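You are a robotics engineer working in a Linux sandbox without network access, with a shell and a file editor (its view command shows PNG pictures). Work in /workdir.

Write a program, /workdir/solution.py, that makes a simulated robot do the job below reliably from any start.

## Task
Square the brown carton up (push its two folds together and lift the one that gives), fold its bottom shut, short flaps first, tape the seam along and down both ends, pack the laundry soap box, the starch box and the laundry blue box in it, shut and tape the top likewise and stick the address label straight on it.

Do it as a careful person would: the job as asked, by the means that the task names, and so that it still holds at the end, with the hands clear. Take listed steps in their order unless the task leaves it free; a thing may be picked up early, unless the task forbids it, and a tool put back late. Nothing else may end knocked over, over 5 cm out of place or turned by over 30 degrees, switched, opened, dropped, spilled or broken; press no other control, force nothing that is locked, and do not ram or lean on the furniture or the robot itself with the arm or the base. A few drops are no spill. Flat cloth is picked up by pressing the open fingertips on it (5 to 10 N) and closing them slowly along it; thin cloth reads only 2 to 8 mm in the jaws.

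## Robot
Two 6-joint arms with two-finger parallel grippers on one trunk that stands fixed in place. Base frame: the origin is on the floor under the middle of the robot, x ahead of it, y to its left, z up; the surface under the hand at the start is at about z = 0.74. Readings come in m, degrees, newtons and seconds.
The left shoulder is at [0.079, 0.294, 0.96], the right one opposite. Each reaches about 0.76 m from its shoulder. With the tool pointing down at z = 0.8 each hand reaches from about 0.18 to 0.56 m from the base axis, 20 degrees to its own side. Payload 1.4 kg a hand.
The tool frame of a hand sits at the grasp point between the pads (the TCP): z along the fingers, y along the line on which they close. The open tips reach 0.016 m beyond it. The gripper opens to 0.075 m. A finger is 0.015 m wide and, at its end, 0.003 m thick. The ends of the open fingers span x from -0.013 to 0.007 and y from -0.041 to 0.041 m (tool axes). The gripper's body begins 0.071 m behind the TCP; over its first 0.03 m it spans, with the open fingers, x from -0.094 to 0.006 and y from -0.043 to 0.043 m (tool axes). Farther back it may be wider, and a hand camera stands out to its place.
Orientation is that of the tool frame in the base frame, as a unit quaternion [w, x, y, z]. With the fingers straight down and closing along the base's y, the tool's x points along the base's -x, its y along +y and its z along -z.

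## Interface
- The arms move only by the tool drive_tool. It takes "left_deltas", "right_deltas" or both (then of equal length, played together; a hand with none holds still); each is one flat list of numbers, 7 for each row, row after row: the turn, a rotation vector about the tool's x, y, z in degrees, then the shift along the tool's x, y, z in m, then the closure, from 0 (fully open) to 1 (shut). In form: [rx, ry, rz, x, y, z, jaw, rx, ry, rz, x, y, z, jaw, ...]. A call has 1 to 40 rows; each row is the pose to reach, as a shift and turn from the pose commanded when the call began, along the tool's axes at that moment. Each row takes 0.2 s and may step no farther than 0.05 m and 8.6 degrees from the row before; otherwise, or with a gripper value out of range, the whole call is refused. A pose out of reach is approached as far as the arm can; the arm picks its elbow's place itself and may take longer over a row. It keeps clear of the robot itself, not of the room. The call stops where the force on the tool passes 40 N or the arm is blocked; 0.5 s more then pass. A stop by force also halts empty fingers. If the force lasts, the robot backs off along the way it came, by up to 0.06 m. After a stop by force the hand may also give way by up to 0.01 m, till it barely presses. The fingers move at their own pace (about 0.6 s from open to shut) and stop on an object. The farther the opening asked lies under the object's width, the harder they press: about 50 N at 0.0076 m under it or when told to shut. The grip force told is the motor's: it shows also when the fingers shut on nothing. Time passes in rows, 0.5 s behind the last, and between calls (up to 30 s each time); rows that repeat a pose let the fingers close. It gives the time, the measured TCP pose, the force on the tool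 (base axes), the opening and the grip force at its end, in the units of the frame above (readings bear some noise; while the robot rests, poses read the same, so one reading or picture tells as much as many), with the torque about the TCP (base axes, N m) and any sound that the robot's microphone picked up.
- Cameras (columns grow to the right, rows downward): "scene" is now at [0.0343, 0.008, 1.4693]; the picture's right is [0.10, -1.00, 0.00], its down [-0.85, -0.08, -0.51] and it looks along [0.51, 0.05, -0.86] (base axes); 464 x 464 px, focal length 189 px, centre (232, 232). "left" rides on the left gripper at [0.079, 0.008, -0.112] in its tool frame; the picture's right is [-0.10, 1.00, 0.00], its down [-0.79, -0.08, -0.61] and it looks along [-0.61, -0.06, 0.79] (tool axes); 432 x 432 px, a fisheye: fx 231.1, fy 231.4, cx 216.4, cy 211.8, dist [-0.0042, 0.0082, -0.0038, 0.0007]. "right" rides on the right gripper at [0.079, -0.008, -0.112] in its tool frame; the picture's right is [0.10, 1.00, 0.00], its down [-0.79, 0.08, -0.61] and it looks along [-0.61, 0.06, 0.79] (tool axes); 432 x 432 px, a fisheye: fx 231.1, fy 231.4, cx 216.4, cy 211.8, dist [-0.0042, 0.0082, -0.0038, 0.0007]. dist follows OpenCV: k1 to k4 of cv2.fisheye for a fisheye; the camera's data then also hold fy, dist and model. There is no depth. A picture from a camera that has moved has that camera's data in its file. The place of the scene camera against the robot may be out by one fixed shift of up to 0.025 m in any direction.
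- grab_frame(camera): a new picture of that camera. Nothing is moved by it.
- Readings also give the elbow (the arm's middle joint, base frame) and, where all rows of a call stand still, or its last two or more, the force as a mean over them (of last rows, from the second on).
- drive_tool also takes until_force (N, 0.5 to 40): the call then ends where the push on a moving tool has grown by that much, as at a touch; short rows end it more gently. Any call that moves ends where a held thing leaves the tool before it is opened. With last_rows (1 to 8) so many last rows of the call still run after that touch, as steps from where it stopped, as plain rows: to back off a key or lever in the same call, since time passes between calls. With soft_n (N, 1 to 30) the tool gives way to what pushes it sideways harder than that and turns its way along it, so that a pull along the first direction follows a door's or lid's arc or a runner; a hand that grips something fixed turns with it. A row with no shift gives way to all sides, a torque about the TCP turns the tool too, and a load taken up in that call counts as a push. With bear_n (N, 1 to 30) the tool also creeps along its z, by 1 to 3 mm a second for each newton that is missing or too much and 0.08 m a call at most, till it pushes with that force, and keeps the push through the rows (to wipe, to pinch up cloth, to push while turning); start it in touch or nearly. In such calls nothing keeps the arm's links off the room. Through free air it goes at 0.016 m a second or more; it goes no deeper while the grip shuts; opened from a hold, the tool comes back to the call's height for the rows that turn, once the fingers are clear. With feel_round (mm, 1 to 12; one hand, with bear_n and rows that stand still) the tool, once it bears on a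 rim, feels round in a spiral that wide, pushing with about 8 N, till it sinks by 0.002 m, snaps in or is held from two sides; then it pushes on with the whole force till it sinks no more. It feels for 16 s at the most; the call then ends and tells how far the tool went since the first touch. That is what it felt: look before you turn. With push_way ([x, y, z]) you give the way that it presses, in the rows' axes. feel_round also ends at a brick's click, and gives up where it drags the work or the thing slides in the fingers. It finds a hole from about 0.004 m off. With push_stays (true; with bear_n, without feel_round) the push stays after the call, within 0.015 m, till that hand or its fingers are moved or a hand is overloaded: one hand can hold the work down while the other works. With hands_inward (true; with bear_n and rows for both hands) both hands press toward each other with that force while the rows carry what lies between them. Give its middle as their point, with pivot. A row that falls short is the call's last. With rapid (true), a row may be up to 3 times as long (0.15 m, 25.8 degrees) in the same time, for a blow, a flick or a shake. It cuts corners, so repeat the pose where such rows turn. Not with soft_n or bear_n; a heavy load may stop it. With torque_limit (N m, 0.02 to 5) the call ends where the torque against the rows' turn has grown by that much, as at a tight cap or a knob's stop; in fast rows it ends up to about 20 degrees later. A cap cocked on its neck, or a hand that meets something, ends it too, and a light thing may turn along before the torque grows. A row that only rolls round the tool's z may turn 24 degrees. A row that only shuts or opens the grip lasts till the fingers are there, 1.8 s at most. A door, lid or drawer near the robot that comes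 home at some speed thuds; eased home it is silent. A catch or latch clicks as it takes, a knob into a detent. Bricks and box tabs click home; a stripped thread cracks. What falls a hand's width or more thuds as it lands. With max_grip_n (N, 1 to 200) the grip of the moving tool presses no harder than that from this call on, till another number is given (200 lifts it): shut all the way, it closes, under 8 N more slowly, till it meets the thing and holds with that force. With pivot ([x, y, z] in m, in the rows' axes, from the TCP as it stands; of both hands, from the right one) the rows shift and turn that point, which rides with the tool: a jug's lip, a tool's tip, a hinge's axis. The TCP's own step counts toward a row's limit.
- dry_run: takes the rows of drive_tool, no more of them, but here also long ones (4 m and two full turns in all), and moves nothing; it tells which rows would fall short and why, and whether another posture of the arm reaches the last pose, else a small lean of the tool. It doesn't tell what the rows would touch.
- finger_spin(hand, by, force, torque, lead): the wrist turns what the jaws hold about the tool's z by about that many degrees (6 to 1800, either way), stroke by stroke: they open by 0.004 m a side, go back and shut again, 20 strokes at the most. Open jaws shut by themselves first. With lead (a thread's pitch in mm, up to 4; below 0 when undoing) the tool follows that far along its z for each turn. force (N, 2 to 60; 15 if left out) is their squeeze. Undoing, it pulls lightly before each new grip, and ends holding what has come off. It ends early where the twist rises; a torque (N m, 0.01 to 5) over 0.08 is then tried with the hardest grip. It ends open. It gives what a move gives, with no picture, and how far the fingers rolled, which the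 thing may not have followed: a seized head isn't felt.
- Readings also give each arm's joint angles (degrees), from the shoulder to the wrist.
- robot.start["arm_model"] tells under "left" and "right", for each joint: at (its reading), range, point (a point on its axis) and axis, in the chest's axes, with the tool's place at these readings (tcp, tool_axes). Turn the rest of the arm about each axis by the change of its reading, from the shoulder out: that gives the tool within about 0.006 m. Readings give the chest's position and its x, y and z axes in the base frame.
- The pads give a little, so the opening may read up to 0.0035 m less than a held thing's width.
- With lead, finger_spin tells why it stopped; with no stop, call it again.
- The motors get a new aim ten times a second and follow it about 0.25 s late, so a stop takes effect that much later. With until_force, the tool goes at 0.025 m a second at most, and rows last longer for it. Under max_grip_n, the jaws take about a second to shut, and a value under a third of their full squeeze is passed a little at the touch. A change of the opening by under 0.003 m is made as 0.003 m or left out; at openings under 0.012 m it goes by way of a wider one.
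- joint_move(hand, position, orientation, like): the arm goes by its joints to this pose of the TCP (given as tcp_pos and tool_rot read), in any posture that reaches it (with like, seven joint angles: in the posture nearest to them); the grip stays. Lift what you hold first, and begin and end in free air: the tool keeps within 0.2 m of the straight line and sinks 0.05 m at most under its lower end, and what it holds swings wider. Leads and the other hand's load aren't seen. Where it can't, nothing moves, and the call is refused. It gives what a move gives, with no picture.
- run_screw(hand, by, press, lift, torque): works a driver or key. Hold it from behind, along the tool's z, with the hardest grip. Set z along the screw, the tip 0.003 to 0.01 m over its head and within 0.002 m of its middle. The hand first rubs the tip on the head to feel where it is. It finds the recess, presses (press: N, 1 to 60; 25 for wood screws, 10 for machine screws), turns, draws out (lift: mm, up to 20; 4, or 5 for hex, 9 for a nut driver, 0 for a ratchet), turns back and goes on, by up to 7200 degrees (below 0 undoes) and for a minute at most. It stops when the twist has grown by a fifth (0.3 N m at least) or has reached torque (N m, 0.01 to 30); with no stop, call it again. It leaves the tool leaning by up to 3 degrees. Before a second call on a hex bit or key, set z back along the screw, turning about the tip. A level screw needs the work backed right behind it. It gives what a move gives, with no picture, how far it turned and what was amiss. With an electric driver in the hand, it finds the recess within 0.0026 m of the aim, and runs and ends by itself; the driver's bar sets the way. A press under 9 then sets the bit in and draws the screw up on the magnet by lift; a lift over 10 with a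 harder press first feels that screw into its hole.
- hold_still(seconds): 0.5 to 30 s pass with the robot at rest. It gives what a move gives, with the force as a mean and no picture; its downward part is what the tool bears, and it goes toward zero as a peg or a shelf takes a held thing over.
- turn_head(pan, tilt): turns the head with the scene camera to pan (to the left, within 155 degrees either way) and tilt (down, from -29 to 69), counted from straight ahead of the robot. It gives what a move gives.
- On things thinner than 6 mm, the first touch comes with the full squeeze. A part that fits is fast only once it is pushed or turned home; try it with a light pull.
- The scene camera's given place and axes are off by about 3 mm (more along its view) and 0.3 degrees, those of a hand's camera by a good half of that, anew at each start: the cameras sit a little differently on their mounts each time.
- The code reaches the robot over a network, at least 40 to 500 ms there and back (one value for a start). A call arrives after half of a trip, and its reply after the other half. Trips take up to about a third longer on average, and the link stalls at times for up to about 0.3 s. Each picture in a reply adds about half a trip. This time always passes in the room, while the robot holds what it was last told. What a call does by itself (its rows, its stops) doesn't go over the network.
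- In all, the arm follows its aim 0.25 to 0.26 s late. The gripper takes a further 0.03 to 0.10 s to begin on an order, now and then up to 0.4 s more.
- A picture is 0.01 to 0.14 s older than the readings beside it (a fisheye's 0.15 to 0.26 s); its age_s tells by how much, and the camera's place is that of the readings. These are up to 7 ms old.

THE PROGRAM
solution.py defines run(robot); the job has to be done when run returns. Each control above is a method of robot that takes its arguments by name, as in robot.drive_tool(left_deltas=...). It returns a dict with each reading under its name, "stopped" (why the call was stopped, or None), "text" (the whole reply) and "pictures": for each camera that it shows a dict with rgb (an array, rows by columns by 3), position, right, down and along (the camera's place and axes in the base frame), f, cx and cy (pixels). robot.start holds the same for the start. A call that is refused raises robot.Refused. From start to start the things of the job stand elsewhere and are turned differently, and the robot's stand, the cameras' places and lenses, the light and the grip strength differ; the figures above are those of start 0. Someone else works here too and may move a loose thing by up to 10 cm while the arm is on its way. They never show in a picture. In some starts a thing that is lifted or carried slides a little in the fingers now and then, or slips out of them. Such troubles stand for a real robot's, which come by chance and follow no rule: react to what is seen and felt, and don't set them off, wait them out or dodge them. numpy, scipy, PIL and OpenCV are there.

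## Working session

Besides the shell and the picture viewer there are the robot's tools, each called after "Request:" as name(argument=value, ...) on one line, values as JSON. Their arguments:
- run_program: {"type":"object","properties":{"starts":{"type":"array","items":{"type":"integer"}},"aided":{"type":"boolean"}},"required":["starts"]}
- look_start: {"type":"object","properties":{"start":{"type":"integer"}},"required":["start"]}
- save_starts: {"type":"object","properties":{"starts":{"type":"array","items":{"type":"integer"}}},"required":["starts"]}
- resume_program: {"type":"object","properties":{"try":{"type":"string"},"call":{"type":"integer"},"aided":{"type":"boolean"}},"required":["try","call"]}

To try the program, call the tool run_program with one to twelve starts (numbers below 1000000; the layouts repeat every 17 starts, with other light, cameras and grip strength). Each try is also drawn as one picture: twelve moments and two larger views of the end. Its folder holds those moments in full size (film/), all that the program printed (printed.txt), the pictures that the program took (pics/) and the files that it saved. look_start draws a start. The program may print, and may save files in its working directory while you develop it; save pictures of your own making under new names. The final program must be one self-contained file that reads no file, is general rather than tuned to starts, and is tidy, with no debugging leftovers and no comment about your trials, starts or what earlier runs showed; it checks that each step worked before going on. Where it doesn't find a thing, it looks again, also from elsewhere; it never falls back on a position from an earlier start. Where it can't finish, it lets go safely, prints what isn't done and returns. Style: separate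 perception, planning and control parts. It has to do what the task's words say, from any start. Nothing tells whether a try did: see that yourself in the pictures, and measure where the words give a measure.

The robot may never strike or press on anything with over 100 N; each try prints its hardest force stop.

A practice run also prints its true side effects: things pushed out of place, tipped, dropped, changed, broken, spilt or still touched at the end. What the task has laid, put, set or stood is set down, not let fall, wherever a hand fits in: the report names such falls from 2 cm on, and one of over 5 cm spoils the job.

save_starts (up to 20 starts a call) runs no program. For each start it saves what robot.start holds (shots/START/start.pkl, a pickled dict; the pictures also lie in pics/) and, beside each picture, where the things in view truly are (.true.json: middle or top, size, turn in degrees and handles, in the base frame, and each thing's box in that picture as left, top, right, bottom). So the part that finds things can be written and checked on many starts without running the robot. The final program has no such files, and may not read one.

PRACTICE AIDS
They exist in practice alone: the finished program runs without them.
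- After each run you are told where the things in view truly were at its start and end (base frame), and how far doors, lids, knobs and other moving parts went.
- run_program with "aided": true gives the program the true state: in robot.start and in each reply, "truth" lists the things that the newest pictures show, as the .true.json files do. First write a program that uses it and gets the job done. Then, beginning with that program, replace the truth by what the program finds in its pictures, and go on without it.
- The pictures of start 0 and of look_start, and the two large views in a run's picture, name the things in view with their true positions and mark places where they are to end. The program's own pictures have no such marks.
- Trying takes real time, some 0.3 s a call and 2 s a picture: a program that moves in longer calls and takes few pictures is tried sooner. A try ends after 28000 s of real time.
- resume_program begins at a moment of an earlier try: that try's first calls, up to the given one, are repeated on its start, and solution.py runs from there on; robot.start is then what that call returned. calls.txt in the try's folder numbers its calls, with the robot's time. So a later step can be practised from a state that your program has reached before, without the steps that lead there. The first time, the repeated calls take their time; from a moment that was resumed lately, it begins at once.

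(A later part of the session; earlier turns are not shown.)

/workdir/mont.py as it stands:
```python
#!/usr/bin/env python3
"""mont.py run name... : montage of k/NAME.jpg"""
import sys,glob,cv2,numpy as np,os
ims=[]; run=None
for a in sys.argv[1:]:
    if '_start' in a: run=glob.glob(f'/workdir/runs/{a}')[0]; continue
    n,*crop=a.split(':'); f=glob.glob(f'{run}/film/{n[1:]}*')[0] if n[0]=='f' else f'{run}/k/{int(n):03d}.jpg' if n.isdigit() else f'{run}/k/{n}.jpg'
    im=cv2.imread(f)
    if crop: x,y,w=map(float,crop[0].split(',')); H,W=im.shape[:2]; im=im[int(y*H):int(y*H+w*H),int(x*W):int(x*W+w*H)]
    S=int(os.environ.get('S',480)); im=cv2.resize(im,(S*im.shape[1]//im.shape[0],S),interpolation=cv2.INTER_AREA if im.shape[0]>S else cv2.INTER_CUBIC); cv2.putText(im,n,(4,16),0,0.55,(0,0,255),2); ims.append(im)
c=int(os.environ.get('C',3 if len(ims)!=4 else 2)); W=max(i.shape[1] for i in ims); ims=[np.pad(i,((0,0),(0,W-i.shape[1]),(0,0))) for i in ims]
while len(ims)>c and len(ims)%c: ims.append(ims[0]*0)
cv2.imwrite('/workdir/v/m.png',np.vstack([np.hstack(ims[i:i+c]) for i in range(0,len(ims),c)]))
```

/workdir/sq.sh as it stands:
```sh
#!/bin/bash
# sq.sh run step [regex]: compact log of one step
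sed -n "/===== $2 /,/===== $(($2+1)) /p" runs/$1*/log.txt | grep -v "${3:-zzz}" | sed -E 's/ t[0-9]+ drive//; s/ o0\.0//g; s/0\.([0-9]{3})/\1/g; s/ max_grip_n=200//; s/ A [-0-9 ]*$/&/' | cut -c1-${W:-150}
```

```bash
cd /workdir; W=150 ./sq.sh 075_start0 6 | sed -n '14,60p'; W=170 ./sq.sh 075_start0 7 'R[0-9]* R\[.*\] $'; ./mont.py 075_start0 end_scene end_left end_right
```

```text
79 L13 L[399 -079 965 F 0 0 4 o2.4] B97,43,97,-2 @350 -193 859 y-64 t90
80 R8 R[386 -177 1.008 F -2 -2 -2 o74.5] B83,44,88,-2
81 L7 L[385 -084 941 F 0 -0 4 o2.4] B87,70,89,-2 @351 -192 859 y-64 t90
82 R3 R[452 -178 976 F -3 -1 -0] 
83 look right carton 183/0.77 [-2 6 1] A 87 86 69 87 0 0 0 0 0
84 R3 R[457 -177 957 F 1 0 1] 
85 R4 R[452 -179 940 F -2 0 12] B88,73,89,-2
86 L7 L[359 -043 945 F 1 -3 -3 o12.3] sq88 B88,78,89,-2 @351 -191 859 y-64 t90
87 R3 R[448 -179 923 F 1 2 16] B90,90,90,-2
88 L15 L[290 -081 1.008 F 1 -0 2 o40.9] T0,2,0,0
89 look left carton 98/0.88 [-3 6 1] A 87 85 90 86 0 0 0 0 0
90 L2 L[293 -093 999 F -1 3 1 o40.9] 
91 L4 L[306 -120 986 F -0 1 -0 o40.9] 
92 L1 L[306 -120 985 F -1 3 0 o2.4] B90,90,90,0
93 L26 L[345 -101 964 F 1 3 0 o2.4] B90,90,90,45 T0,0,0,0 @351 -193 859 y-64 t90
94 R8 R[467 -171 1.001 F -4 -1 -3] B88,53,88,45 T0,0,0,1 @351 -194 859 y-64 t90
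95 L5 L[332 -114 968 F 4 -1 2 o2.4] B88,53,88,44 @359 -204 860 y-52 t90
96 L1 L[332 -114 967 F 2 -1 1 o19.6] B87,53,88,37 @359 -205 859 y-52 t90
97 L4 L[321 -069 983 F -0 -0 -1 o19.6] B87,53,88,34 @355 -199 859 y-55 t90
98 look left carton 99/0.92 [-1 7 1] A 87 86 52 86 33 0 0 0 0
98 # ===== 7 tape the bottom real 93
98 # ===== 7 tape the bottom real 93
100 look right gun 148/0.80 [-0 3 0] A 87 86 52 86 33 0 0 0 0
102 look right gun 145/0.79 [-1 3 0] A 87 86 52 86 33 0 0 0 0
105 R1 R[458 -613 765 F -2 2 1 o21.7] 
107 look right gun 87/0.74 [0 2 3] A 87 86 52 86 33 0 0 0 0
107 # plan_pincer left c1.0 tilt=59 along=-055 (0s)
108 L10 L[364 -111 1.009 F -2 3 0 o74.5] 
109 look left gun 21/0.60 [1 4 1] carton 124/0.77 [-3 6 1] A 87 86 52 86 33 0 0 0 0
110 L2 L[364 -112 997 F -1 0 2 o74.5] 
111 L2 L[362 -111 994 F -2 2 -1 o74.5] 
112 L24 L[361 -105 919 F -0 -0 25 o28.3] sq89 B90,90,90,90 T0,2,0,0 @362 -192 859 y-56 t90
113 look left leaflet 45/0.09 carton 83/0.62 [-8 1 1] A 91 90 89 90 90 0 0 0 0
115 look right gun 85/0.90 [-5 5 3] carton 35/0.83 [-6 1 1] A 89 90 89 90 90 0 0 0 0
117 look right gun 85/0.91 [-5 4 3] carton 39/0.86 [-6 1 1] A 89 90 89 90 90 0 0 0 0
117 # roll 135 -40 12 | bel 137 1 -38 | true 140 -2 -41 L 13 ax 1 -0 | fix -1 -0 -1 grip -0 -2 0
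119 look right gun 83/0.91 [-6 4 4] carton 34/0.86 [-6 1 1] A 89 90 89 90 90 0 0 0 0
119 # roll 128 -40 11 | bel 129 1 -40 | true 131 -0 -43 L 12 ax -0 0 | fix -2 -1 -1 grip -1 -2 0
120 R5 R[493 -241 1.063 F 3 -3 -3 o21.7]  !! heard: rip
121 look right gun 78/0.91 [-7 4 3] carton 34/0.86 [-6 1 1] A 89 90 89 90 90 0 0 0 0
121 # roll 116 -40 10 | bel 115 0 -40 | true 117 -1 -43 L 10 ax 0 0 | fix -2 -1 -1 grip -0 -2 0
123 look right gun 78/0.91 [-6 3 3] carton 19/0.82 [-6 1 1] A 89 90 89 90 90 0 0 0 0
123 # roll 116 -12 10 | bel 115 -1 -14 | true 117 -2 -17 L 11 ax 0 0 | fix -2 -1 1 grip -1 -2 0
125 look right gun 79/0.92 [-7 2 4] A 89 90 89 90 90 0 0 0 0
125 # roll 114 18 11 | bel 105 1 18 | true 107 -0 14 L 10 ax 0 0 | fix 3 -1 1 grip -1 -2 0
127 look right gun 79/0.92 [-7 3 4] A 89 90 89 90 90 0 0 0 0
127 # roll 102 18 12 | bel 105 -0 20 | true 107 -1 17 L 12 ax -1 0 | fix 2 -1 -0 grip -1 -2 0
129 look right gun 79/0.92 [-6 4 4] A 89 90 89 90 90 0 0 0 0
129 # roll 90 16 13 | bel 92 -1 16 | true 95 -4 13 L 14 ax 1 1 | fix 1 -1 0 grip -1 -2 0
130 R5 R[473 -212 1.116 F 2 -0 3 o21.7]  !! heard: rip
131 look right gun 79/0.92 [-6 3 4] A 89 90 89 90 90 0 0 0 0
131 # roll 85 12 13 | bel 91 1 15 | true 95 -1 12 L 15 ax -1 0 | fix -3 -1 0 grip -1 -2 0
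132 R6 R[461 -194 1.114 F 1 -1 3 o21.7]  !! heard: rip
133 look right gun 79/0.91 [-7 4 4] A 89 90 89 90 90 0 0 0 0
133 # roll 70 12 15 | bel 80 3 15 | true 83 -0 12 L 18 ax 0 -0 | fix -9 -3 0 grip -1 -3 0
134 R6 R[441 -168 1.113 F 2 -1 7 o21.7]  !! heard: rip
135 look right gun 79/0.90 [-7 4 5] A 89 90 89 90 90 0 0 0 0
135 # roll 50 12 17 | bel 57 1 15 | true 61 -2 11 L 21 ax -1 0 | fix -14 -4 0 grip -1 -3 0
136 R6 R[421 -139 1.112 F 2 -0 6 o21.7]  !! heard: rip
137 look right gun 79/0.90 [-6 4 5] A 89 90 89 90 90 0 0 0 0
137 # roll 25 12 19 | bel 28 -0 15 | true 32 -3 12 L 23 ax -1 0 | fix -16 -3 0 grip -1 -3 0
138 L13 L[343 -077 970 F 2 -4 0 o28.3] 
138 # plan_anchor left c5.3 azimuth=-93.9 tilt=65 (0s)
139 L10 L[422 -058 961 F -3 2 -1] 
140 L11 L[421 -060 926 F 0 1 16] 
141 R7 R[394 -102 1.109 F 1 -2 8 o21.7]  !! heard: rip
142 look right gun 79/0.89 [-7 3 5] A 89 90 89 89 90 0 0 0 0
142 # roll 0 12 24 | bel -3 -1 15 | true -1 -3 11 L 26 ax -1 0 | fix -14 -3 0 grip -1 -3 0
143 R6 R[376 -076 1.106 F 1 -2 4 o21.7]  !! heard: rip
144 look right gun 79/0.89 [-6 3 4] A 89 90 89 90 90 0 0 0 0
144 # roll -25 12 27 | bel -23 -2 15 | true -20 -6 12 L 30 ax -0 1 | fix -15 -2 0 grip -0 -3 0
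145 R6 R[354 -045 1.103 F 1 -2 5 o21.7]  !! heard: rip
146 look right gun 79/0.89 [-7 3 4] A 89 90 89 89 90 0 0 0 0
146 # roll -50 12 30 | bel -50 -4 15 | true -48 -7 12 L 33 ax -0 1 | fix -15 1 0 grip -0 -3 0
147 R6 R[339 -020 1.100 F 0 -3 4 o21.7]  !! heard: rip, rip
148 look right gun 79/0.89 [-7 4 5] A 89 90 89 89 90 0 0 0 0
148 # roll -75 12 32 | bel -71 -5 15 | true -68 -8 12 L 36 ax -1 2 | fix -18 4 0 grip -0 -3 0
149 R5 R[328 001 1.098 F -1 -3 3 o21.7]  !! heard: rip
150 look right gun 78/0.89 [-7 4 5] A 89 90 89 89 90 0 0 0 0
150 # roll -90 12 34 | bel -90 -2 15 | true -86 -6 12 L 38 ax -1 2 | fix -18 5 0 grip -0 -3 0
152 look right gun 79/0.88 [-8 4 5] A 89 90 89 89 90 0 0 0 0
152 # roll -96 12 42 | bel -140 8 -6 | true -135 5 -9 L 38 ax 2 1 | fix 8 0 0 grip -0 -3 0
153 R3 R[307 035 1.077 F 0 4 -3 o21.7]  !! heard: rip
154 look right gun 79/0.89 [-8 3 5] A 89 90 89 89 90 0 0 0 0
154 # roll -98 12 48 | bel -118 12 1 | true -116 10 -3 L 43 ax 2 -1 | fix 20 -7 7 grip -0 -3 0
156 look right gun 79/0.91 [-8 5 5] A 89 90 89 89 90 0 0 0 0
156 # roll -106 14 53 | bel -100 2 16 | true -96 -2 13 L 50 ax 0 -1 | fix 16 -8 5 grip -0 -3 0
158 look right gun 79/0.92 [-9 4 5] A 89 90 89 89 90 0 0 0 0
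158 # roll -118 12 56 | bel -111 -2 12 | true -108 -3 8 L 53 ax 1 -1 | fix 12 -7 5 grip -1 -3 0
160 look right gun 79/0.91 [-8 5 6] starch 57/0.37 [-6 4 -0] A 89 90 89 89 90 0 0 0 0
160 # roll -122 0 57 | bel -119 -2 -1 | true -116 -6 -5 L 55 ax 0 0 | fix 11 -6 5 grip -1 -3 0
162 look right gun 79/0.92 [-9 5 6] starch 59/0.37 [-6 3 -0] A 89 90 89 89 90 0 0 0 0
162 # roll -120 -8 57 | bel -119 -2 -10 | true -116 -3 -15 L 54 ax 0 -1 | fix 10 -5 7 grip -1 -3 0
163 R3 R[284 053 1.040 F -2 3 -5 o21.7] @364 -193 859 y-56 t90
164 look right gun 79/0.92 [-8 6 6] starch 60/0.43 [-6 3 -0] A 89 90 89 89 90 0 0 0 0
164 # roll -116 -10 57 | bel -116 -1 -12 | true -115 -6 -16 L 54 ax -1 -1 | fix 10 -4 8 grip -1 -3 0
165 R3 R[287 050 1.030 F -3 4 -3 o21.7] @364 -194 859 y-56 t90 !! heard: rip
166 look right gun 79/0.91 [-8 5 6] starch 59/0.37 [-6 3 -0] A 89 90 89 89 90 0 0 0 0
166 # roll -116 -25 56 | bel -116 -0 -25 | true -115 -3 -29 L 53 ax -1 -1 | fix 10 -4 8 grip -1 -3 0
167 R3 R[288 049 1.017 F -3 4 -2 o21.7] @364 -194 859 y-55 t90 !! heard: rip
168 look right gun 79/0.91 [-8 6 6] starch 48/0.45 [-6 3 -0] A 89 90 89 89 90 0 0 0 0
168 # roll -116 -40 55 | bel -116 1 -39 | true -114 -1 -45 L 52 ax -2 -1 | fix 10 -4 7 grip -1 -3 0
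170 look right gun 79/0.91 [-9 6 6] starch 39/0.47 [-6 3 -0] A 89 90 89 89 90 0 0 0 0
170 # roll -116 -55 53 | bel -115 -0 -55 | true -112 -1 -60 L 50 ax -1 -1 | fix 10 -4 7 grip -1 -3 0
172 look right gun 79/0.89 [-8 5 7] A 89 90 89 89 90 0 0 0 0
172 # roll -116 -60 48 | bel -115 1 -58 | true -114 -0 -64 L 45 ax -2 -1 | fix 10 -5 6 grip -1 -3 0
173 R5 R[309 016 1.019 F -2 7 -5 o21.7] T0,1,0,0 @373 -207 859 y-53 t90 !! heard: snap
174 R11 R[293 040 1.120 F 0 -0 -6 o21.7] T0,0,0,0
175 L7 L[425 -059 977 F -0 -0 -2] 
176 L22 L[124 525 998 F 0 1 1] 
178 look right gun 79/0.40 [-4 5 12] A 89 90 89 89 90 0 0 0 0
178 # FAILED Failed('the tape gun is not where it should be') 
```

View /workdir/v/m.png

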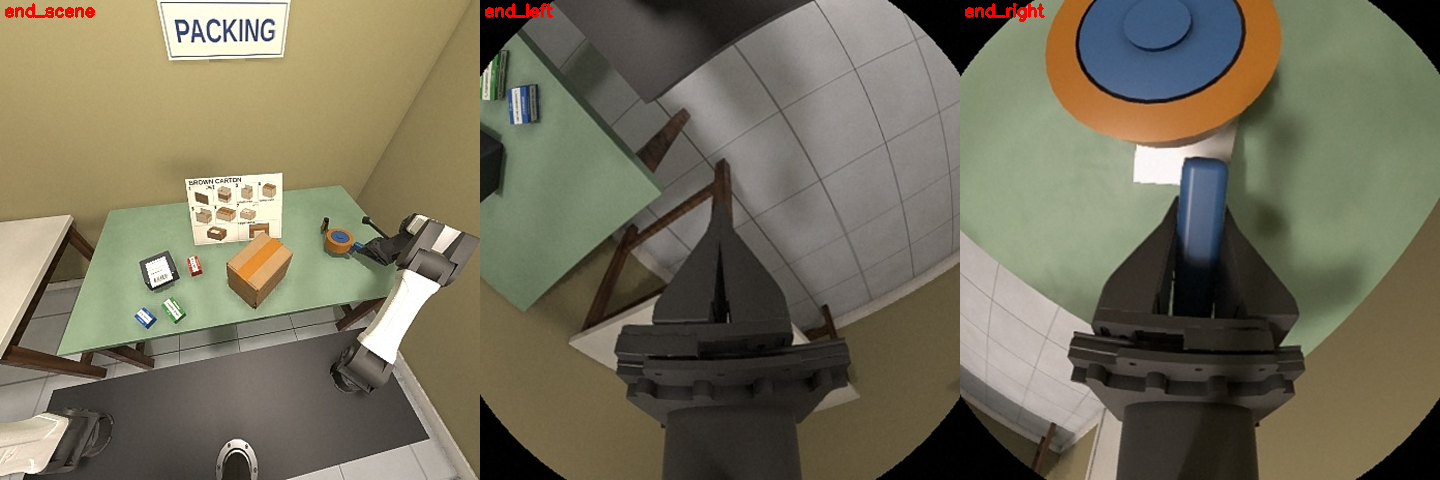

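```bash
cd /workdir; cat mont.py; ls runs/075_start0 runs/075_start0/film | head -40; ./mont.py 075_start0 172 178 end_scene:205,215,100
```

```text
#!/usr/bin/env python3
"""mont.py run name... : montage of k/NAME.jpg"""
import sys,glob,cv2,numpy as np,os
ims=[]; run=None
for a in sys.argv[1:]:
    if '_start' in a: run=glob.glob(f'/workdir/runs/{a}')[0]; continue
    n,*crop=a.split(':'); f=glob.glob(f'{run}/film/{n[1:]}*')[0] if n[0]=='f' else f'{run}/k/{int(n):03d}.jpg' if n.isdigit() else f'{run}/k/{n}.jpg'
    im=cv2.imread(f)
    if crop: x,y,w=map(float,crop[0].split(',')); H,W=im.shape[:2]; im=im[int(y*H):int(y*H+w*H),int(x*W):int(x*W+w*H)]
    S=int(os.environ.get('S',480)); im=cv2.resize(im,(S*im.shape[1]//im.shape[0],S),interpolation=cv2.INTER_AREA if im.shape[0]>S else cv2.INTER_CUBIC); cv2.putText(im,n,(4,16),0,0.55,(0,0,255),2); ims.append(im)
c=int(os.environ.get('C',3 if len(ims)!=4 else 2)); W=max(i.shape[1] for i in ims); ims=[np.pad(i,((0,0),(0,W-i.shape[1]),(0,0))) for i in ims]
while len(ims)>c and len(ims)%c: ims.append(ims[0]*0)
cv2.imwrite('/workdir/v/m.png',np.vstack([np.hstack(ims[i:i+c]) for i in range(0,len(ims),c)]))
runs/075_start0:
calls.txt
film
film.png
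k
lag.txt
log.txt
pics
printed.txt
s
solution.py

runs/075_start0/film:
00_141s.png
01_152s.png
02_169s.png
03_179s.png
04_200s.png
05_211s.png
06_239s.png
07_252s.png
08_283s.png
09_297s.png
10_327s.png
11_328s.pngTraceback (most recent call last):
  File "/workdir/./mont.py", line 10, in <module>
    S=int(os.environ.get('S',480)); im=cv2.resize(im,(S*im.shape[1]//im.shape[0],S),interpolation=cv2.INTER_AREA if im.shape[0]>S else cv2.INTER_CUBIC); cv2.putText(im,n,(4,16),0,0.55,(0,0,255),2); ims.append(im)
                                                      ~~~~~~~~~~~~~^^~~~~~~~~~~~
ZeroDivisionError: integer division or modulo by zero
```

View /workdir/v/m.png

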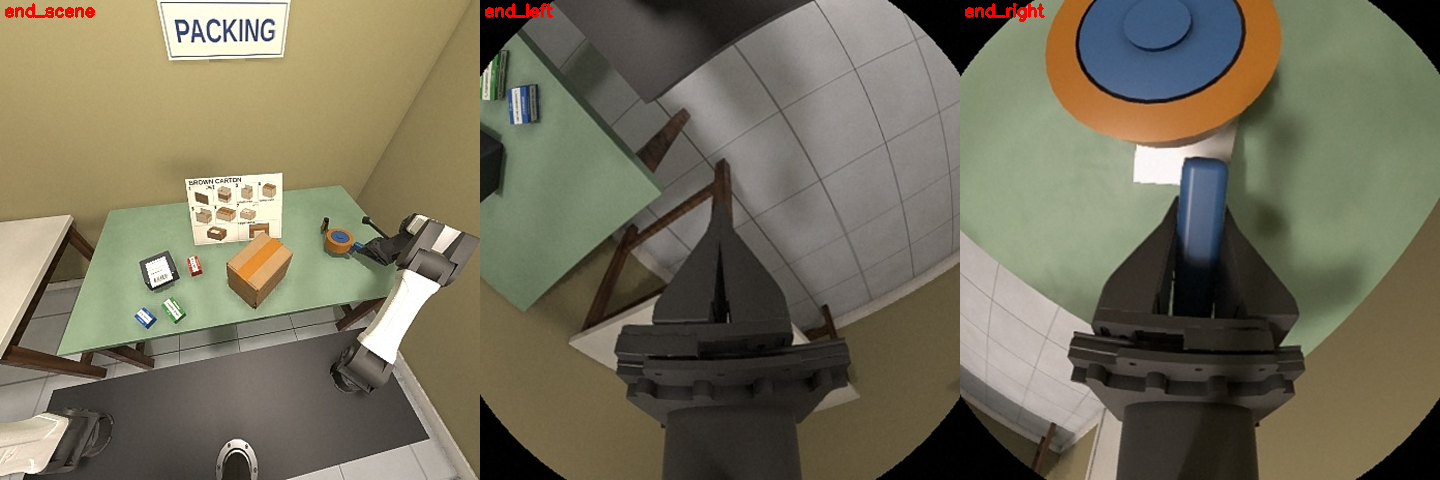

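View /workdir/runs/075_start0/film.png

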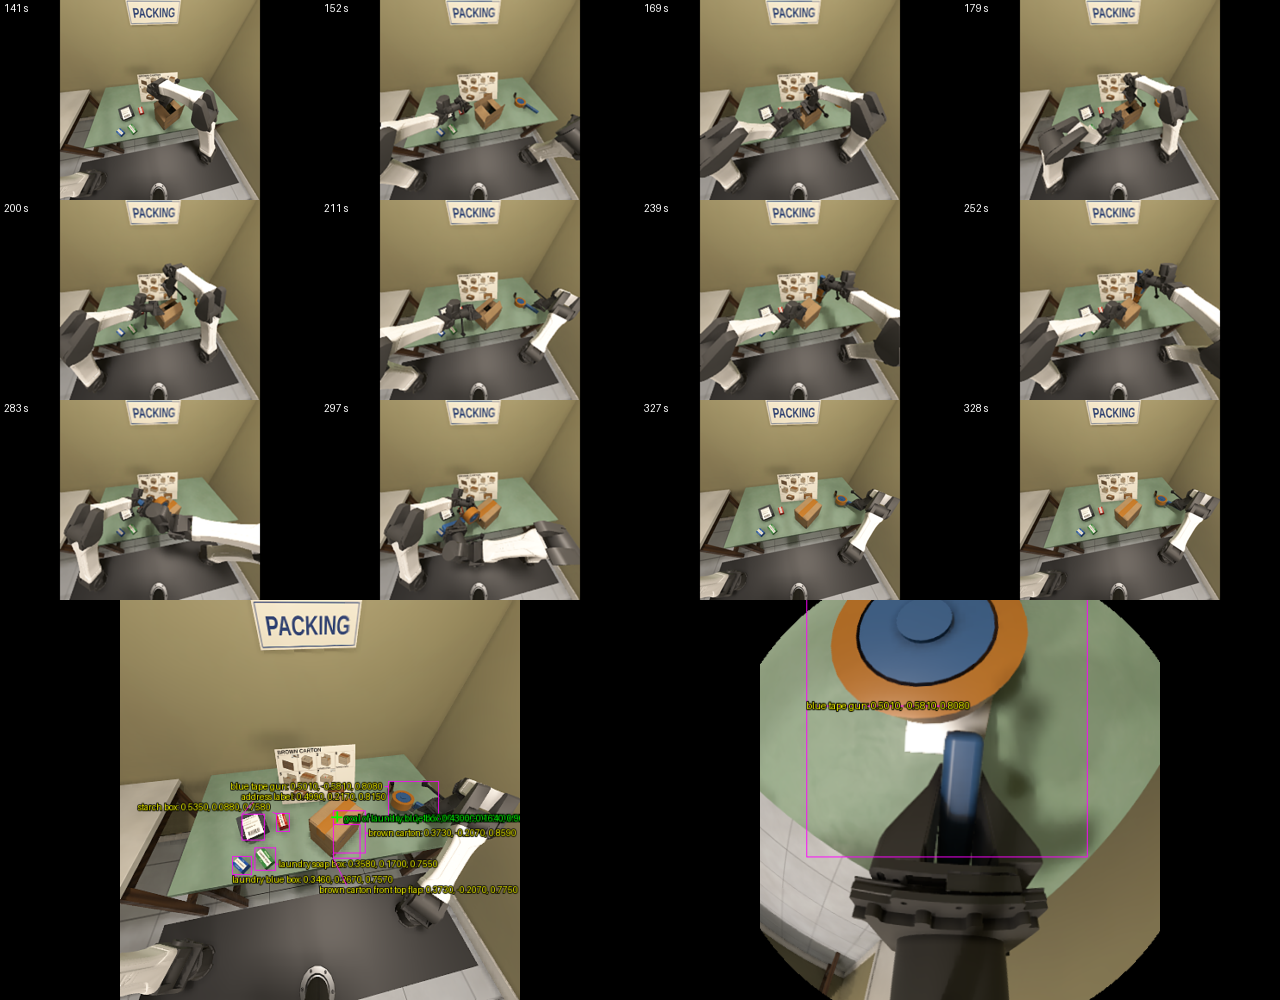

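```bash
cd /workdir; ./mont.py 075_start0 172 178 end_scene:0.44,0.46,0.22; cat lib/40_perception.py lib/45_scene.py
```

```text
# ============================================================================
# Perception
# ============================================================================

def ramp(x, low, high):
    return np.clip((x - low) / (high - low), 0, 1)


def colour_shares(rgb):
    """How well each pixel fits each of the colours, judged against the table's green."""
    light = np.log(cv2.GaussianBlur(rgb, (0, 0), 0.7) + 6)
    red, blue, bright = light[..., 0] - light[..., 1], light[..., 2] - light[..., 1], light.max(axis=2)
    table = (red < -0.03) & (red > -0.3) & (blue < -0.1) & (blue > -0.4) & (bright > 4.3)
    usual = [np.median(x[table]) for x in (red, blue, bright)] if table.mean() > 0.02 else (-0.12, -0.21, 5.0)
    red, blue, bright = red - usual[0], blue - usual[1], bright - usual[2]
    grey = ramp(np.hypot(red - 0.15, blue - 0.13), 0.17, 0.1)
    return np.array([ramp(red - 0.3 * blue, 0.26, 0.35) * ramp(blue + 0.15 * red, 0.03, -0.04),
                     ramp(blue, -0.35, -0.55) * ramp(red, 0.25, 0.4),
                     ramp(red, 0.3, 0.55) * ramp(blue + 0.15 * red, -0.04, 0.04),
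                     ramp(red, -0.02, -0.12) * ramp(blue, -0.02, -0.09),
                     ramp(blue - 0.5 * red, 0.15, 0.35) * ramp(blue, 0.12, 0.25),
                     np.maximum(grey * ramp(bright, -0.25, 0.0), ramp(bright, 0.15, 0.3) * ramp(red + blue, 0.03, 0.1) * ramp(red, 0.35, 0.25)),
                     ramp(bright, -0.25, -0.55) * ramp(np.hypot(red - 0.1, blue - 0.2), 0.26, 0.18),
                     ramp(np.abs(red), 0.09, 0.05) * ramp(np.abs(blue), 0.11, 0.06) * ramp(np.abs(bright + 0.1), 0.55, 0.35)], np.float32)


class View:
    """A picture with its camera. `pose` is the camera's place as best known."""

    def __init__(self, picture):
        self.rgb = np.asarray(picture["rgb"], np.float32)
        axes = np.column_stack([picture["right"], picture["down"], picture["along"]])
        self.given = self.pose = Pose(picture["position"], Rotation.from_matrix(axes).as_matrix())
        self.focal = vec(picture["f"], picture.get("fy", picture["f"]))
        self.centre = vec(picture["cx"], picture["cy"]) - 0.5
        self.dist = np.asarray(picture["dist"], float) if picture.get("model") == "fisheye" else None
        self.shares = colour_shares(self.rgb)
        self.size = vec(*self.rgb.shape[1::-1])

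    def _bent(self, angle):
        return angle * (1 + sum(k * angle ** (2 * i + 2) for i, k in enumerate(self.dist)))

    def project(self, points):
        q = (points - self.pose.p) @ self.pose.R
        if self.dist is None:
            return q[..., :2] / np.maximum(q[..., 2:], 1e-3) * self.focal + self.centre
        radius = np.maximum(np.linalg.norm(q[..., :2], axis=-1, keepdims=True), 1e-9)
        return q[..., :2] / radius * self._bent(np.arctan2(radius, q[..., 2:])) * self.focal + self.centre

    def rays(self, pixels):
        q = (pixels - self.centre) / self.focal
        radius = np.maximum(np.linalg.norm(q, axis=-1, keepdims=True), 1e-9)
        angle = np.arctan(radius) if self.dist is None else 2 * radius - self._bent(radius)
        return np.concatenate([q / radius * np.sin(angle), np.cos(angle)], axis=-1) @ self.pose.R.T

    def on_level(self, pixels, z):
        rays = self.rays(pixels)
        return self.pose.p + rays * (z - self.pose.p[2]) / np.minimum(rays[..., 2:], -0.05)

    def shows(self, pixels):
        inside = np.all((pixels > 4) & (pixels < self.size - 5), axis=-1)
        return inside & (self.dist is None or np.linalg.norm(pixels - self.centre, axis=-1) < 0.53 * self.size[0])

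    def hidden(self, points, balls):
        """Which points lie behind the balls."""
        sight, to_ball = points - self.pose.p, balls[:, :3] - self.pose.p
        ahead = np.linalg.norm(to_ball, axis=1) > balls[:, 3] + 0.045
        along = np.clip(sight @ to_ball.T / (sight ** 2).sum(axis=1, keepdims=True), 0, 1)
        miss = along ** 2 * (sight ** 2).sum(axis=1, keepdims=True) - 2 * along * (sight @ to_ball.T) + (to_ball ** 2).sum(axis=1)
        return np.any((miss < (balls[:, 3] + 0.003) ** 2) & ahead, axis=1)


def sample(image, pixels):
    flat = pixels.reshape(len(pixels), -1, 2).astype(np.float32)
    values = cv2.remap(image, flat[..., 0], flat[..., 1], cv2.INTER_LINEAR, borderMode=cv2.BORDER_REPLICATE)
    return values.reshape(pixels.shape[:-1] + image.shape[2:])


EDGES = np.array([(a, b) for a in CORNERS for b in CORNERS if (b - a).sum() == 2 and (b >= a).all()])


class Outline:
    """Points on the edges of the things that a view should show, with the normals toward their outside."""

    def __init__(self, view, things, balls):
        owned = [(index, block) for index, thing in enumerate(things) for block in thing.blocks()]
        solids = Solids([block for _, block in owned])
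        lengths = solids.half @ (EDGES[:, 1] - EDGES[:, 0]).T
        pitch = 5 * np.maximum(np.linalg.norm(solids.p - view.pose.p, axis=1), 0.2) / view.focal[0]
        counts = np.where(lengths > 0.007, np.ceil(lengths / pitch[:, None]), 0).astype(int).ravel()
        edge = np.repeat(np.arange(len(counts)), counts)
        place = (np.arange(len(edge)) - np.repeat(np.cumsum(counts) - counts, counts) + 0.5) / counts[edge]
        start, stop = EDGES[edge % len(EDGES)].transpose(1, 0, 2)
        block, local = edge // len(EDGES), start + place[:, None] * (stop - start)
        points = self.world(solids, block, local)
        pixels = view.project(points)
        tangent = view.project(self.world(solids, block, local + 0.001 * (stop - start) / lengths.ravel()[edge, None])) - pixels
        depth = np.linalg.norm(points - view.pose.p, axis=1)
        stretch = np.linalg.norm(tangent, axis=1)
        normal = tangent[:, ::-1] * (1, -1) / (stretch[:, None] + 1e-9)
        keep = view.shows(pixels) & (stretch * depth > 0.0003 * view.focal[0])
        keep[keep] = ~view.hidden(points[keep], balls)
        edge, block, local, pixels, normal, depth = (x[keep] for x in (edge, block, local, pixels, normal, depth))

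        def beside(offset):
            first, distance, face = solids.cast(view.pose.p, view.rays(pixels + offset * normal))
            return np.r_[[b.colour for b in solids.blocks], -1][first], distance, face, first

        near = [beside(-0.03), beside(0.03)]
        flip = (near[1][1] < near[0][1] - 0.002) | ((near[1][3] == block) & (near[0][3] != block))
        normal[flip] *= -1
        inner, outer, far_inner, far_outer = beside(-0.03), beside(0.03), beside(-2.0), beside(2.0)
        border = inner[0] != outer[0]
        step = outer[1] > inner[1] + 0.006
        crease = np.abs((inner[2] * outer[2]).sum(axis=1)) < 0.8
        narrow = (far_outer[0] != outer[0]) | (far_inner[0] != inner[0])
        keep = (inner[3] == block) & (np.abs(inner[1] - depth) < 0.002) & (border | ((step | crease) & ~narrow))
        self.things, self.owner = things, np.array([index for index, _ in owned])[block[keep]]
        self.block, self.local, self.pixels, self.normal = block[keep], local[keep], pixels[keep], normal[keep]
        self.colour, self.border = inner[0][keep], border[keep]
        self.noise = np.hypot(0.5, 0.0008 * view.focal[0] / depth[keep])
        self.weight = np.bincount(edge[keep], minlength=1)[edge[keep]] ** -0.6 * np.where(self.border, 1.0, 0.5)

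    @staticmethod
    def world(solids, block, local):
        return solids.p[block] + np.einsum("nij,nj->ni", solids.R[block], local * solids.half[block])

    def points(self, blocks):
        return self.world(Solids([block for group in blocks for block in group]), self.block, self.local)

    def candidates(self, view, reach, count=5):
        """Offsets along the normals at which the picture has fitting edges, and how well they fit."""
        offsets = np.arange(-reach - 3.0, reach + 3.1)
        line = self.pixels[:, None] + offsets[:, None] * self.normal[:, None]
        tangent = (self.normal[:, ::-1] * (1, -1))[:, None]
        rgb = sum(sample(view.rgb, line + side * tangent) for side in (-2, -1, 0, 1, 2)) / 5
        share = np.zeros(line.shape[:2])
        for colour in np.unique(self.colour):
            image = view.shares[colour] if colour != BROWN else np.maximum(view.shares[BROWN], 0.35 * view.shares[DARK])
            share[self.colour == colour] = sample(image, line[self.colour == colour])
        slope = np.linalg.norm(rgb[:, 2:] - rgb[:, :-2], axis=-1)
        before, at, after = slope[:, 1:-3], slope[:, 2:-2], slope[:, 3:-1]
        contrast = ramp(at / (30 + np.linalg.norm(rgb[:, 3:-3], axis=-1)), 0.02, 0.12)
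        inside, outside = np.maximum(share[:, :-6], share[:, 1:-5]), np.minimum(share[:, 6:], share[:, 5:-1])
        other = np.where(self.border[:, None], 1.03 - outside, 0.03 + np.maximum(share[:, 6:], share[:, 5:-1]))
        quality = ((at > before) & (at >= after)) * contrast * (0.02 + inside) * other
        where = offsets[3:-3] + 0.5 * (after - before) / np.maximum(2 * at - before - after, 1e-6) * (quality > 0)
        best = np.argsort(-quality * np.exp(-0.5 * (where / reach) ** 2), axis=1)[:, :count]
        return np.take_along_axis(where, best, 1), np.take_along_axis(quality, best, 1)


def match_edges(outline, where, quality, slopes, start, tries):
    """The likeliest unit-normal z for which the outline, shifted by slopes @ (z - start), lies on the candidates.

    Returns z, how surely each point is matched, and the score.
    """
    spread = np.linalg.norm(slopes, axis=1)
    z = np.vstack([start, np.random.default_rng(0).normal(size=(20 * (tries - 1), len(start)))])
    for blur in (0.5, 0.3, 0.18, 0.1, 0.05, 0.02, 0.0, 0.0, 0.0)[0 if tries > 1 else 4:]:
        width = np.hypot(outline.noise, blur * spread)
        miss = where - ((z - start) @ slopes.T)[..., None]
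        likely = quality * np.exp(-0.5 * (miss / (1.3 * width[:, None])) ** 2)
        total = likely.sum(axis=2) + 0.08
        score = np.log(total / 0.08) @ outline.weight - 0.5 * (z ** 2).sum(axis=1)
        best = np.union1d([0], np.argsort(-score)[:tries - 1])
        z, likely, total, score = z[best], likely[best], total[best], score[best]
        trust = likely * (outline.weight / width ** 2 / total)[..., None]
        pull = (trust * (where + (slopes @ start)[:, None])).sum(axis=2) @ slopes
        stiffness = (slopes.T * trust.sum(axis=2)[:, None]) @ slopes + np.eye(len(start))
        z = np.linalg.solve(stiffness, pull[..., None])[..., 0]
    best = np.argmax(score)
    return z[best], 1 - 0.08 / total[best], stiffness[best]


class Mount:
    """How the scene camera truly stands against its data."""

    SPREAD = vec(0.013, 0.013, 0.013, 0.4, 0.4, 0.4)

    def __init__(self):
        self.values = np.zeros(6)

    def set(self, values):
        self.values = values

    def true(self, given):
        return Pose(given.p + self.values[:3], from_rotvec(self.values[3:]) @ given.R)


class Belief:
    """One Kalman filter over the errors of the cameras and arms and the places of all things."""

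    def __init__(self, unknowns):
        self.unknowns = unknowns
        stops = np.cumsum([len(unknown.values) for unknown in unknowns])
        self.slots = [np.arange(stop - len(unknown.values), stop) for unknown, stop in zip(unknowns, stops)]
        self.cov = np.zeros((stops[-1], stops[-1]))

    def slots_of(self, unknown):
        return self.slots[self.unknowns.index(unknown)]

    def loosen(self, unknown, spread, first=0):
        slots = self.slots_of(unknown)[first:first + len(spread)]
        self.cov[slots, slots] += np.square(spread)

    def renew(self, unknown, spread, first=0):
        slots = self.slots_of(unknown)[first:first + len(spread)]
        self.cov[slots], self.cov[:, slots] = 0, 0
        self.loosen(unknown, spread, first)

    def spread(self, unknown):
        return np.sqrt(np.diag(self.cov)[self.slots_of(unknown)])

    def snapshot(self):
        return self._values(), self.cov.copy()

    def restore(self, snapshot):
        self._set(snapshot[0].copy())
        self.cov = snapshot[1].copy()

    def _values(self):
        return np.concatenate([unknown.values for unknown in self.unknowns])

    def _set(self, values):
        for unknown, slots in zip(self.unknowns, self.slots):
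            unknown.set(values[slots])

    def _slopes(self, view, outline, carrier, camera):
        """Pixels by which each point of the outline moves along its normal for a unit of each unknown."""
        blocks = [thing.blocks() for thing in outline.things]
        slopes = np.zeros((len(outline.pixels), len(self.cov)))
        for unknown, slots in zip(self.unknowns, self.slots):
            moved = [unknown in (thing, thing.holder) and np.any(outline.owner == index) for index, thing in enumerate(outline.things)]
            values = unknown.values
            for slot in slots[np.diag(self.cov)[slots] > 0] if unknown is carrier or any(moved) else ():
                unknown.set(values + 1e-3 * (step := math.sqrt(self.cov[slot, slot])) * (slots == slot))
                view.pose = camera()
                points = outline.points([thing.blocks() if go else old for thing, go, old in zip(outline.things, moved, blocks)])
                slopes[:, slot] = ((view.project(points) - outline.pixels) * outline.normal).sum(axis=1) / (1e-3 * step)
            unknown.set(values)
        view.pose = camera()
        return slopes

    def update(self, view, carrier, camera, things, balls):
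        """Fits the things' edges to a view. Returns for each thing how much of its border is in view and the share found."""
        prior = self._values()
        power, axes = np.linalg.eigh(self.cov)
        root = axes[:, power > 1e-13] * np.sqrt(power[power > 1e-13])
        z = np.zeros(root.shape[1])
        for attempt in range(5):
            view.pose = camera()
            outline = Outline(view, things, balls())
            if len(outline.pixels) < 8:
                self._set(prior)
                return {thing: (0, 0.0) for thing in things}
            slopes = self._slopes(view, outline, carrier, camera) @ root
            spread = np.percentile(np.linalg.norm(slopes, axis=1), 97)
            tries = 10 if attempt < 2 and spread > 1.5 else 1
            where, quality = outline.candidates(view, int(np.clip(3 * spread if tries > 1 else 0, 6, 70)))
            before, (z, matched, stiffness) = z, match_edges(outline, where, quality, slopes, z, tries)
            self._set(prior + root @ z)
            if np.abs(slopes @ (z - before)).max() < 1.5:
                break
        self.cov = root @ np.linalg.solve(stiffness, root.T)
        view.pose, view.outline, view.matched = camera(), outline, matched
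        borders = [outline.border & (outline.owner == index) for index in range(len(things))]
        return {thing: (int(border.sum()), float(matched[border].sum() / max(border.sum(), 1))) for thing, border in zip(things, borders)}


def find_table(view):
    """The table top as a block, or None."""
    green = cv2.morphologyEx(np.uint8(view.shares[TABLETOP] > 0.5), cv2.MORPH_OPEN, np.ones((5, 5)))
    labels, count = ndimage.label(green)
    sizes = np.bincount(labels.ravel())[1:]
    if count == 0 or sizes.max() < 3000:
        return None
    pixels = np.argwhere(np.isin(labels, 1 + np.flatnonzero(sizes > 0.2 * sizes.max())))[:, ::-1]
    middle, size, yaw = cv2.minAreaRect(np.float32(view.on_level(pixels, TABLE_Z)[:, :2]))
    return Block(Pose((*middle, TABLE_Z - 0.05), rot(Z, yaw)), (size[0] - 0.012, size[1] - 0.012, 0.1), TABLETOP)


def paint(view, blocks):
    """The colour that the blocks give each pixel of a view without a fisheye, or -1."""
    canvas = np.full(view.rgb.shape[:2], -1, np.int16)
    for block in blocks:
        cv2.fillConvexPoly(canvas, cv2.convexHull(np.int32(view.project(block.corners()) * 16)), block.colour, shift=4)
    return canvas


def search(view, thing, colour, table, covered):
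    """The pose on the table at which the thing's colours fit the view best, outside of the pixels `covered`; or None."""
    pixels = np.moveaxis(np.mgrid[:view.rgb.shape[0], :view.rgb.shape[1]][::-1], 0, -1)
    level = np.mean([block.pose.p[2] for block in thing.blocks()])
    on_table = np.all(np.abs(table.pose.inv()(view.on_level(pixels, level))[..., :2]) < table.size[:2] / 2 + 0.03, axis=-1)
    labels, count = ndimage.label(cv2.morphologyEx(np.uint8((view.shares[colour] > 0.5) & on_table & ~covered), cv2.MORPH_CLOSE, np.ones((5, 5))))
    sizes = np.bincount(labels.ravel())[1:]
    evidence = np.pad((view.shares - 0.3 * (1 + view.shares[TABLETOP])) * ~covered, ((0, 0), (20, 20), (20, 20))).astype(np.float32)
    best, best_score, start = None, 0.0, thing.pose
    key = start.inv()(np.mean([block.pose.p for block in thing.blocks() if block.colour == colour], axis=0))
    for blob in np.argsort(-sizes)[:3]:
        seed = view.on_level(pixels[labels == blob + 1].mean(axis=0), start(key)[2])
        for yaw in np.arange(-thing.symmetry / 2, thing.symmetry / 2, 10):
            pose = tool_at(seed, rot(Z, yaw) @ start.R, key)
            canvas = paint(view, thing.blocks(pose))
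            left, top, width, height = cv2.boundingRect(np.uint8(canvas >= 0))
            patch = canvas[top:top + height, left:left + width]
            if width == 0:
                continue
            fit = sum(cv2.matchTemplate(evidence[c, top:top + height + 40, left:left + width + 40], np.float32(patch == c), cv2.TM_CCORR)
                      for c in np.unique(patch[patch >= 0]))
            _, score, _, shift = cv2.minMaxLoc(fit)
            if score > max(best_score, 0.04 * np.sum(patch >= 0)):
                best, best_score = tool_at(view.on_level(view.project(seed) + shift - 20, seed[2]), pose.R, key), score
    return best


RESTING = vec(1, 1, 0, 0, 0, 600)   # how a thing on the table can stray, for each metre of doubt
GRIPPED = vec(0.003, 0.004, 0.002, 1.5, 4, 3)   # how a thing can sit in a hand, in the tool's axes


class Scene:
    """All that is known of the room, kept up to date from pictures."""

    def __init__(self, start):
        self.arms = self.left, self.right = Arm("left"), Arm("right")
        self.mount = Mount()
        self.carton, self.gun, self.feeder, self.leaflet = Carton(), tape_gun(), label_feeder(), leaflet()
        self.boxes = [packet("laundry soap box", (0.085, 0.048, 0.030), GREEN), packet("starch box", (0.075, 0.046, 0.036), RED),
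                      packet("laundry blue box", (0.060, 0.042, 0.034), BLUE)]
        self.marks = {self.leaflet: WHITE, self.gun: ORANGE, self.carton: BROWN, self.feeder: WHITE,
                      **{box: box.parts()[0].colour for box in self.boxes}}
        self.table = None
        self.doubted = set()
        self.belief = Belief([self.mount, *self.arms, *self.marks])
        for unknown in (self.mount, *self.arms):
            self.belief.renew(unknown, unknown.SPREAD)
        self.read(start)
        self.lens = {arm: arm.reading.inv() * View(start["pictures"][arm.name]).given for arm in self.arms}
        self.seen_from = {arm: arm.reading for arm in self.arms}

    def read(self, reply):
        for arm in self.arms:
            turn = Rotation.from_quat(np.roll(reply[arm.name + "_tool_rot"], -1)).as_matrix()
            arm.reading, arm.opening = Pose(reply[arm.name + "_tcp_pos"], turn), reply[arm.name + "_opening"]

    def things(self):
        return [thing for thing in self.marks if thing.found]

    def held_by(self, arm):
        return [thing for thing in self.marks if thing.holder is arm]

    def put(self, thing, pose, doubt):
        thing.put(pose)
        thing.found = True
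        self.doubted.discard(thing)
        self.belief.renew(thing, RESTING * doubt + vec(0, 0, 0.0005, 0.1, 0.1, 0))

    def hold(self, thing, arm):
        thing.put(thing.pose, arm)
        self.belief.renew(thing, GRIPPED)

    def expect(self, slot, angle, doubt):
        """Tells what an angle of the carton should now be."""
        self.carton.values[slot] = angle
        self.belief.renew(self.carton, [doubt], slot)

    def reshape(self, angle, doubt):
        """Tells that the carton is now opened by that angle, with its middle where it was."""
        carton, middle = self.carton, self.carton.middle()
        self.expect(SQUARE, angle, doubt)
        self.put(carton, carton.pose.shifted(middle - carton.middle()), 0.003)

    def bodies(self):
        return np.vstack([arm.body() for arm in self.arms])

    def absorb(self, view, arm=None):
        """Learns from a view of the scene camera or of an arm's camera, but not from things that are not where they should be.

        Returns for each thing how much of its border is in view and the share of it that was found.
        """
        if arm:
            arm.reading = view.given * self.lens[arm].inv()
        for moved in (other for other in self.arms if other is arm or self.held_by(other)):
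            shift, turn = moved.reading.gap(self.seen_from[moved])
            self.seen_from[moved] = moved.reading
            self.belief.loosen(moved, moved.DRIFT * min(1.5, 0.4 + shift / 0.15 + turn / 40))

        def learn(things):
            return self.belief.update(view, arm or self.mount, lambda: arm.pose * self.lens[arm] if arm else self.mount.true(view.given), things, self.bodies)

        before, seen = self.belief.snapshot(), learn(self.things())
        strays = {thing for thing, (count, share) in seen.items() if count >= 20 and share < 0.3}
        self.doubted = strays | {thing for thing in self.doubted if seen.get(thing, (0,))[0] < 20}
        if strays:
            self.belief.restore(before)
            if len(strays) < len(seen):
                seen.update(learn([thing for thing in seen if thing not in strays]))
        return seen

    def imagine(self, pose, angles):
        """The same scene with a squared carton at `pose` whose flaps {(end, wall): angle} are folded."""
        scene, carton = copy.copy(self), Carton()
        carton.put(pose)
        carton.found, carton.values[SQUARE] = True, 90
        for flap, angle in angles.items():
            carton.values[carton.slot(*flap)] = angle
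        scene.carton, scene.marks = carton, {carton if thing is self.carton else thing: colour for thing, colour in self.marks.items()}
        return scene

    def discover(self, view, wanted):
        """Searches a view of the scene camera for the table and the wanted things; returns those that it doesn't show."""
        view.pose = self.mount.true(view.given)
        self.table = self.table or find_table(view)
        if self.table is None:
            return wanted
        pixels = np.moveaxis(np.mgrid[:view.rgb.shape[0]:4, :view.rgb.shape[1]:4][::-1], 0, -1) + 1.5
        behind = view.hidden(view.on_level(pixels, TABLE_Z).reshape(-1, 3), self.bodies()).reshape(pixels.shape[:2])
        behind = np.kron(behind, np.ones((4, 4), bool))[:view.rgb.shape[0], :view.rgb.shape[1]]
        for thing in wanted:
            thing.found = False
        for thing in (thing for thing in self.marks if thing in wanted):
            taken = paint(view, [block for other in self.things() for block in other.blocks() if thing is not self.carton]) >= 0
            pose = search(view, thing, self.marks[thing], self.table, behind | ndimage.binary_dilation(taken, iterations=2))
            if pose:
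                self.put(thing, pose, 0.012)
        seen = self.absorb(view)
        for thing in wanted:
            thing.found = thing.found and seen[thing][1] > 0.3
        return [thing for thing in wanted if not thing.found]
```

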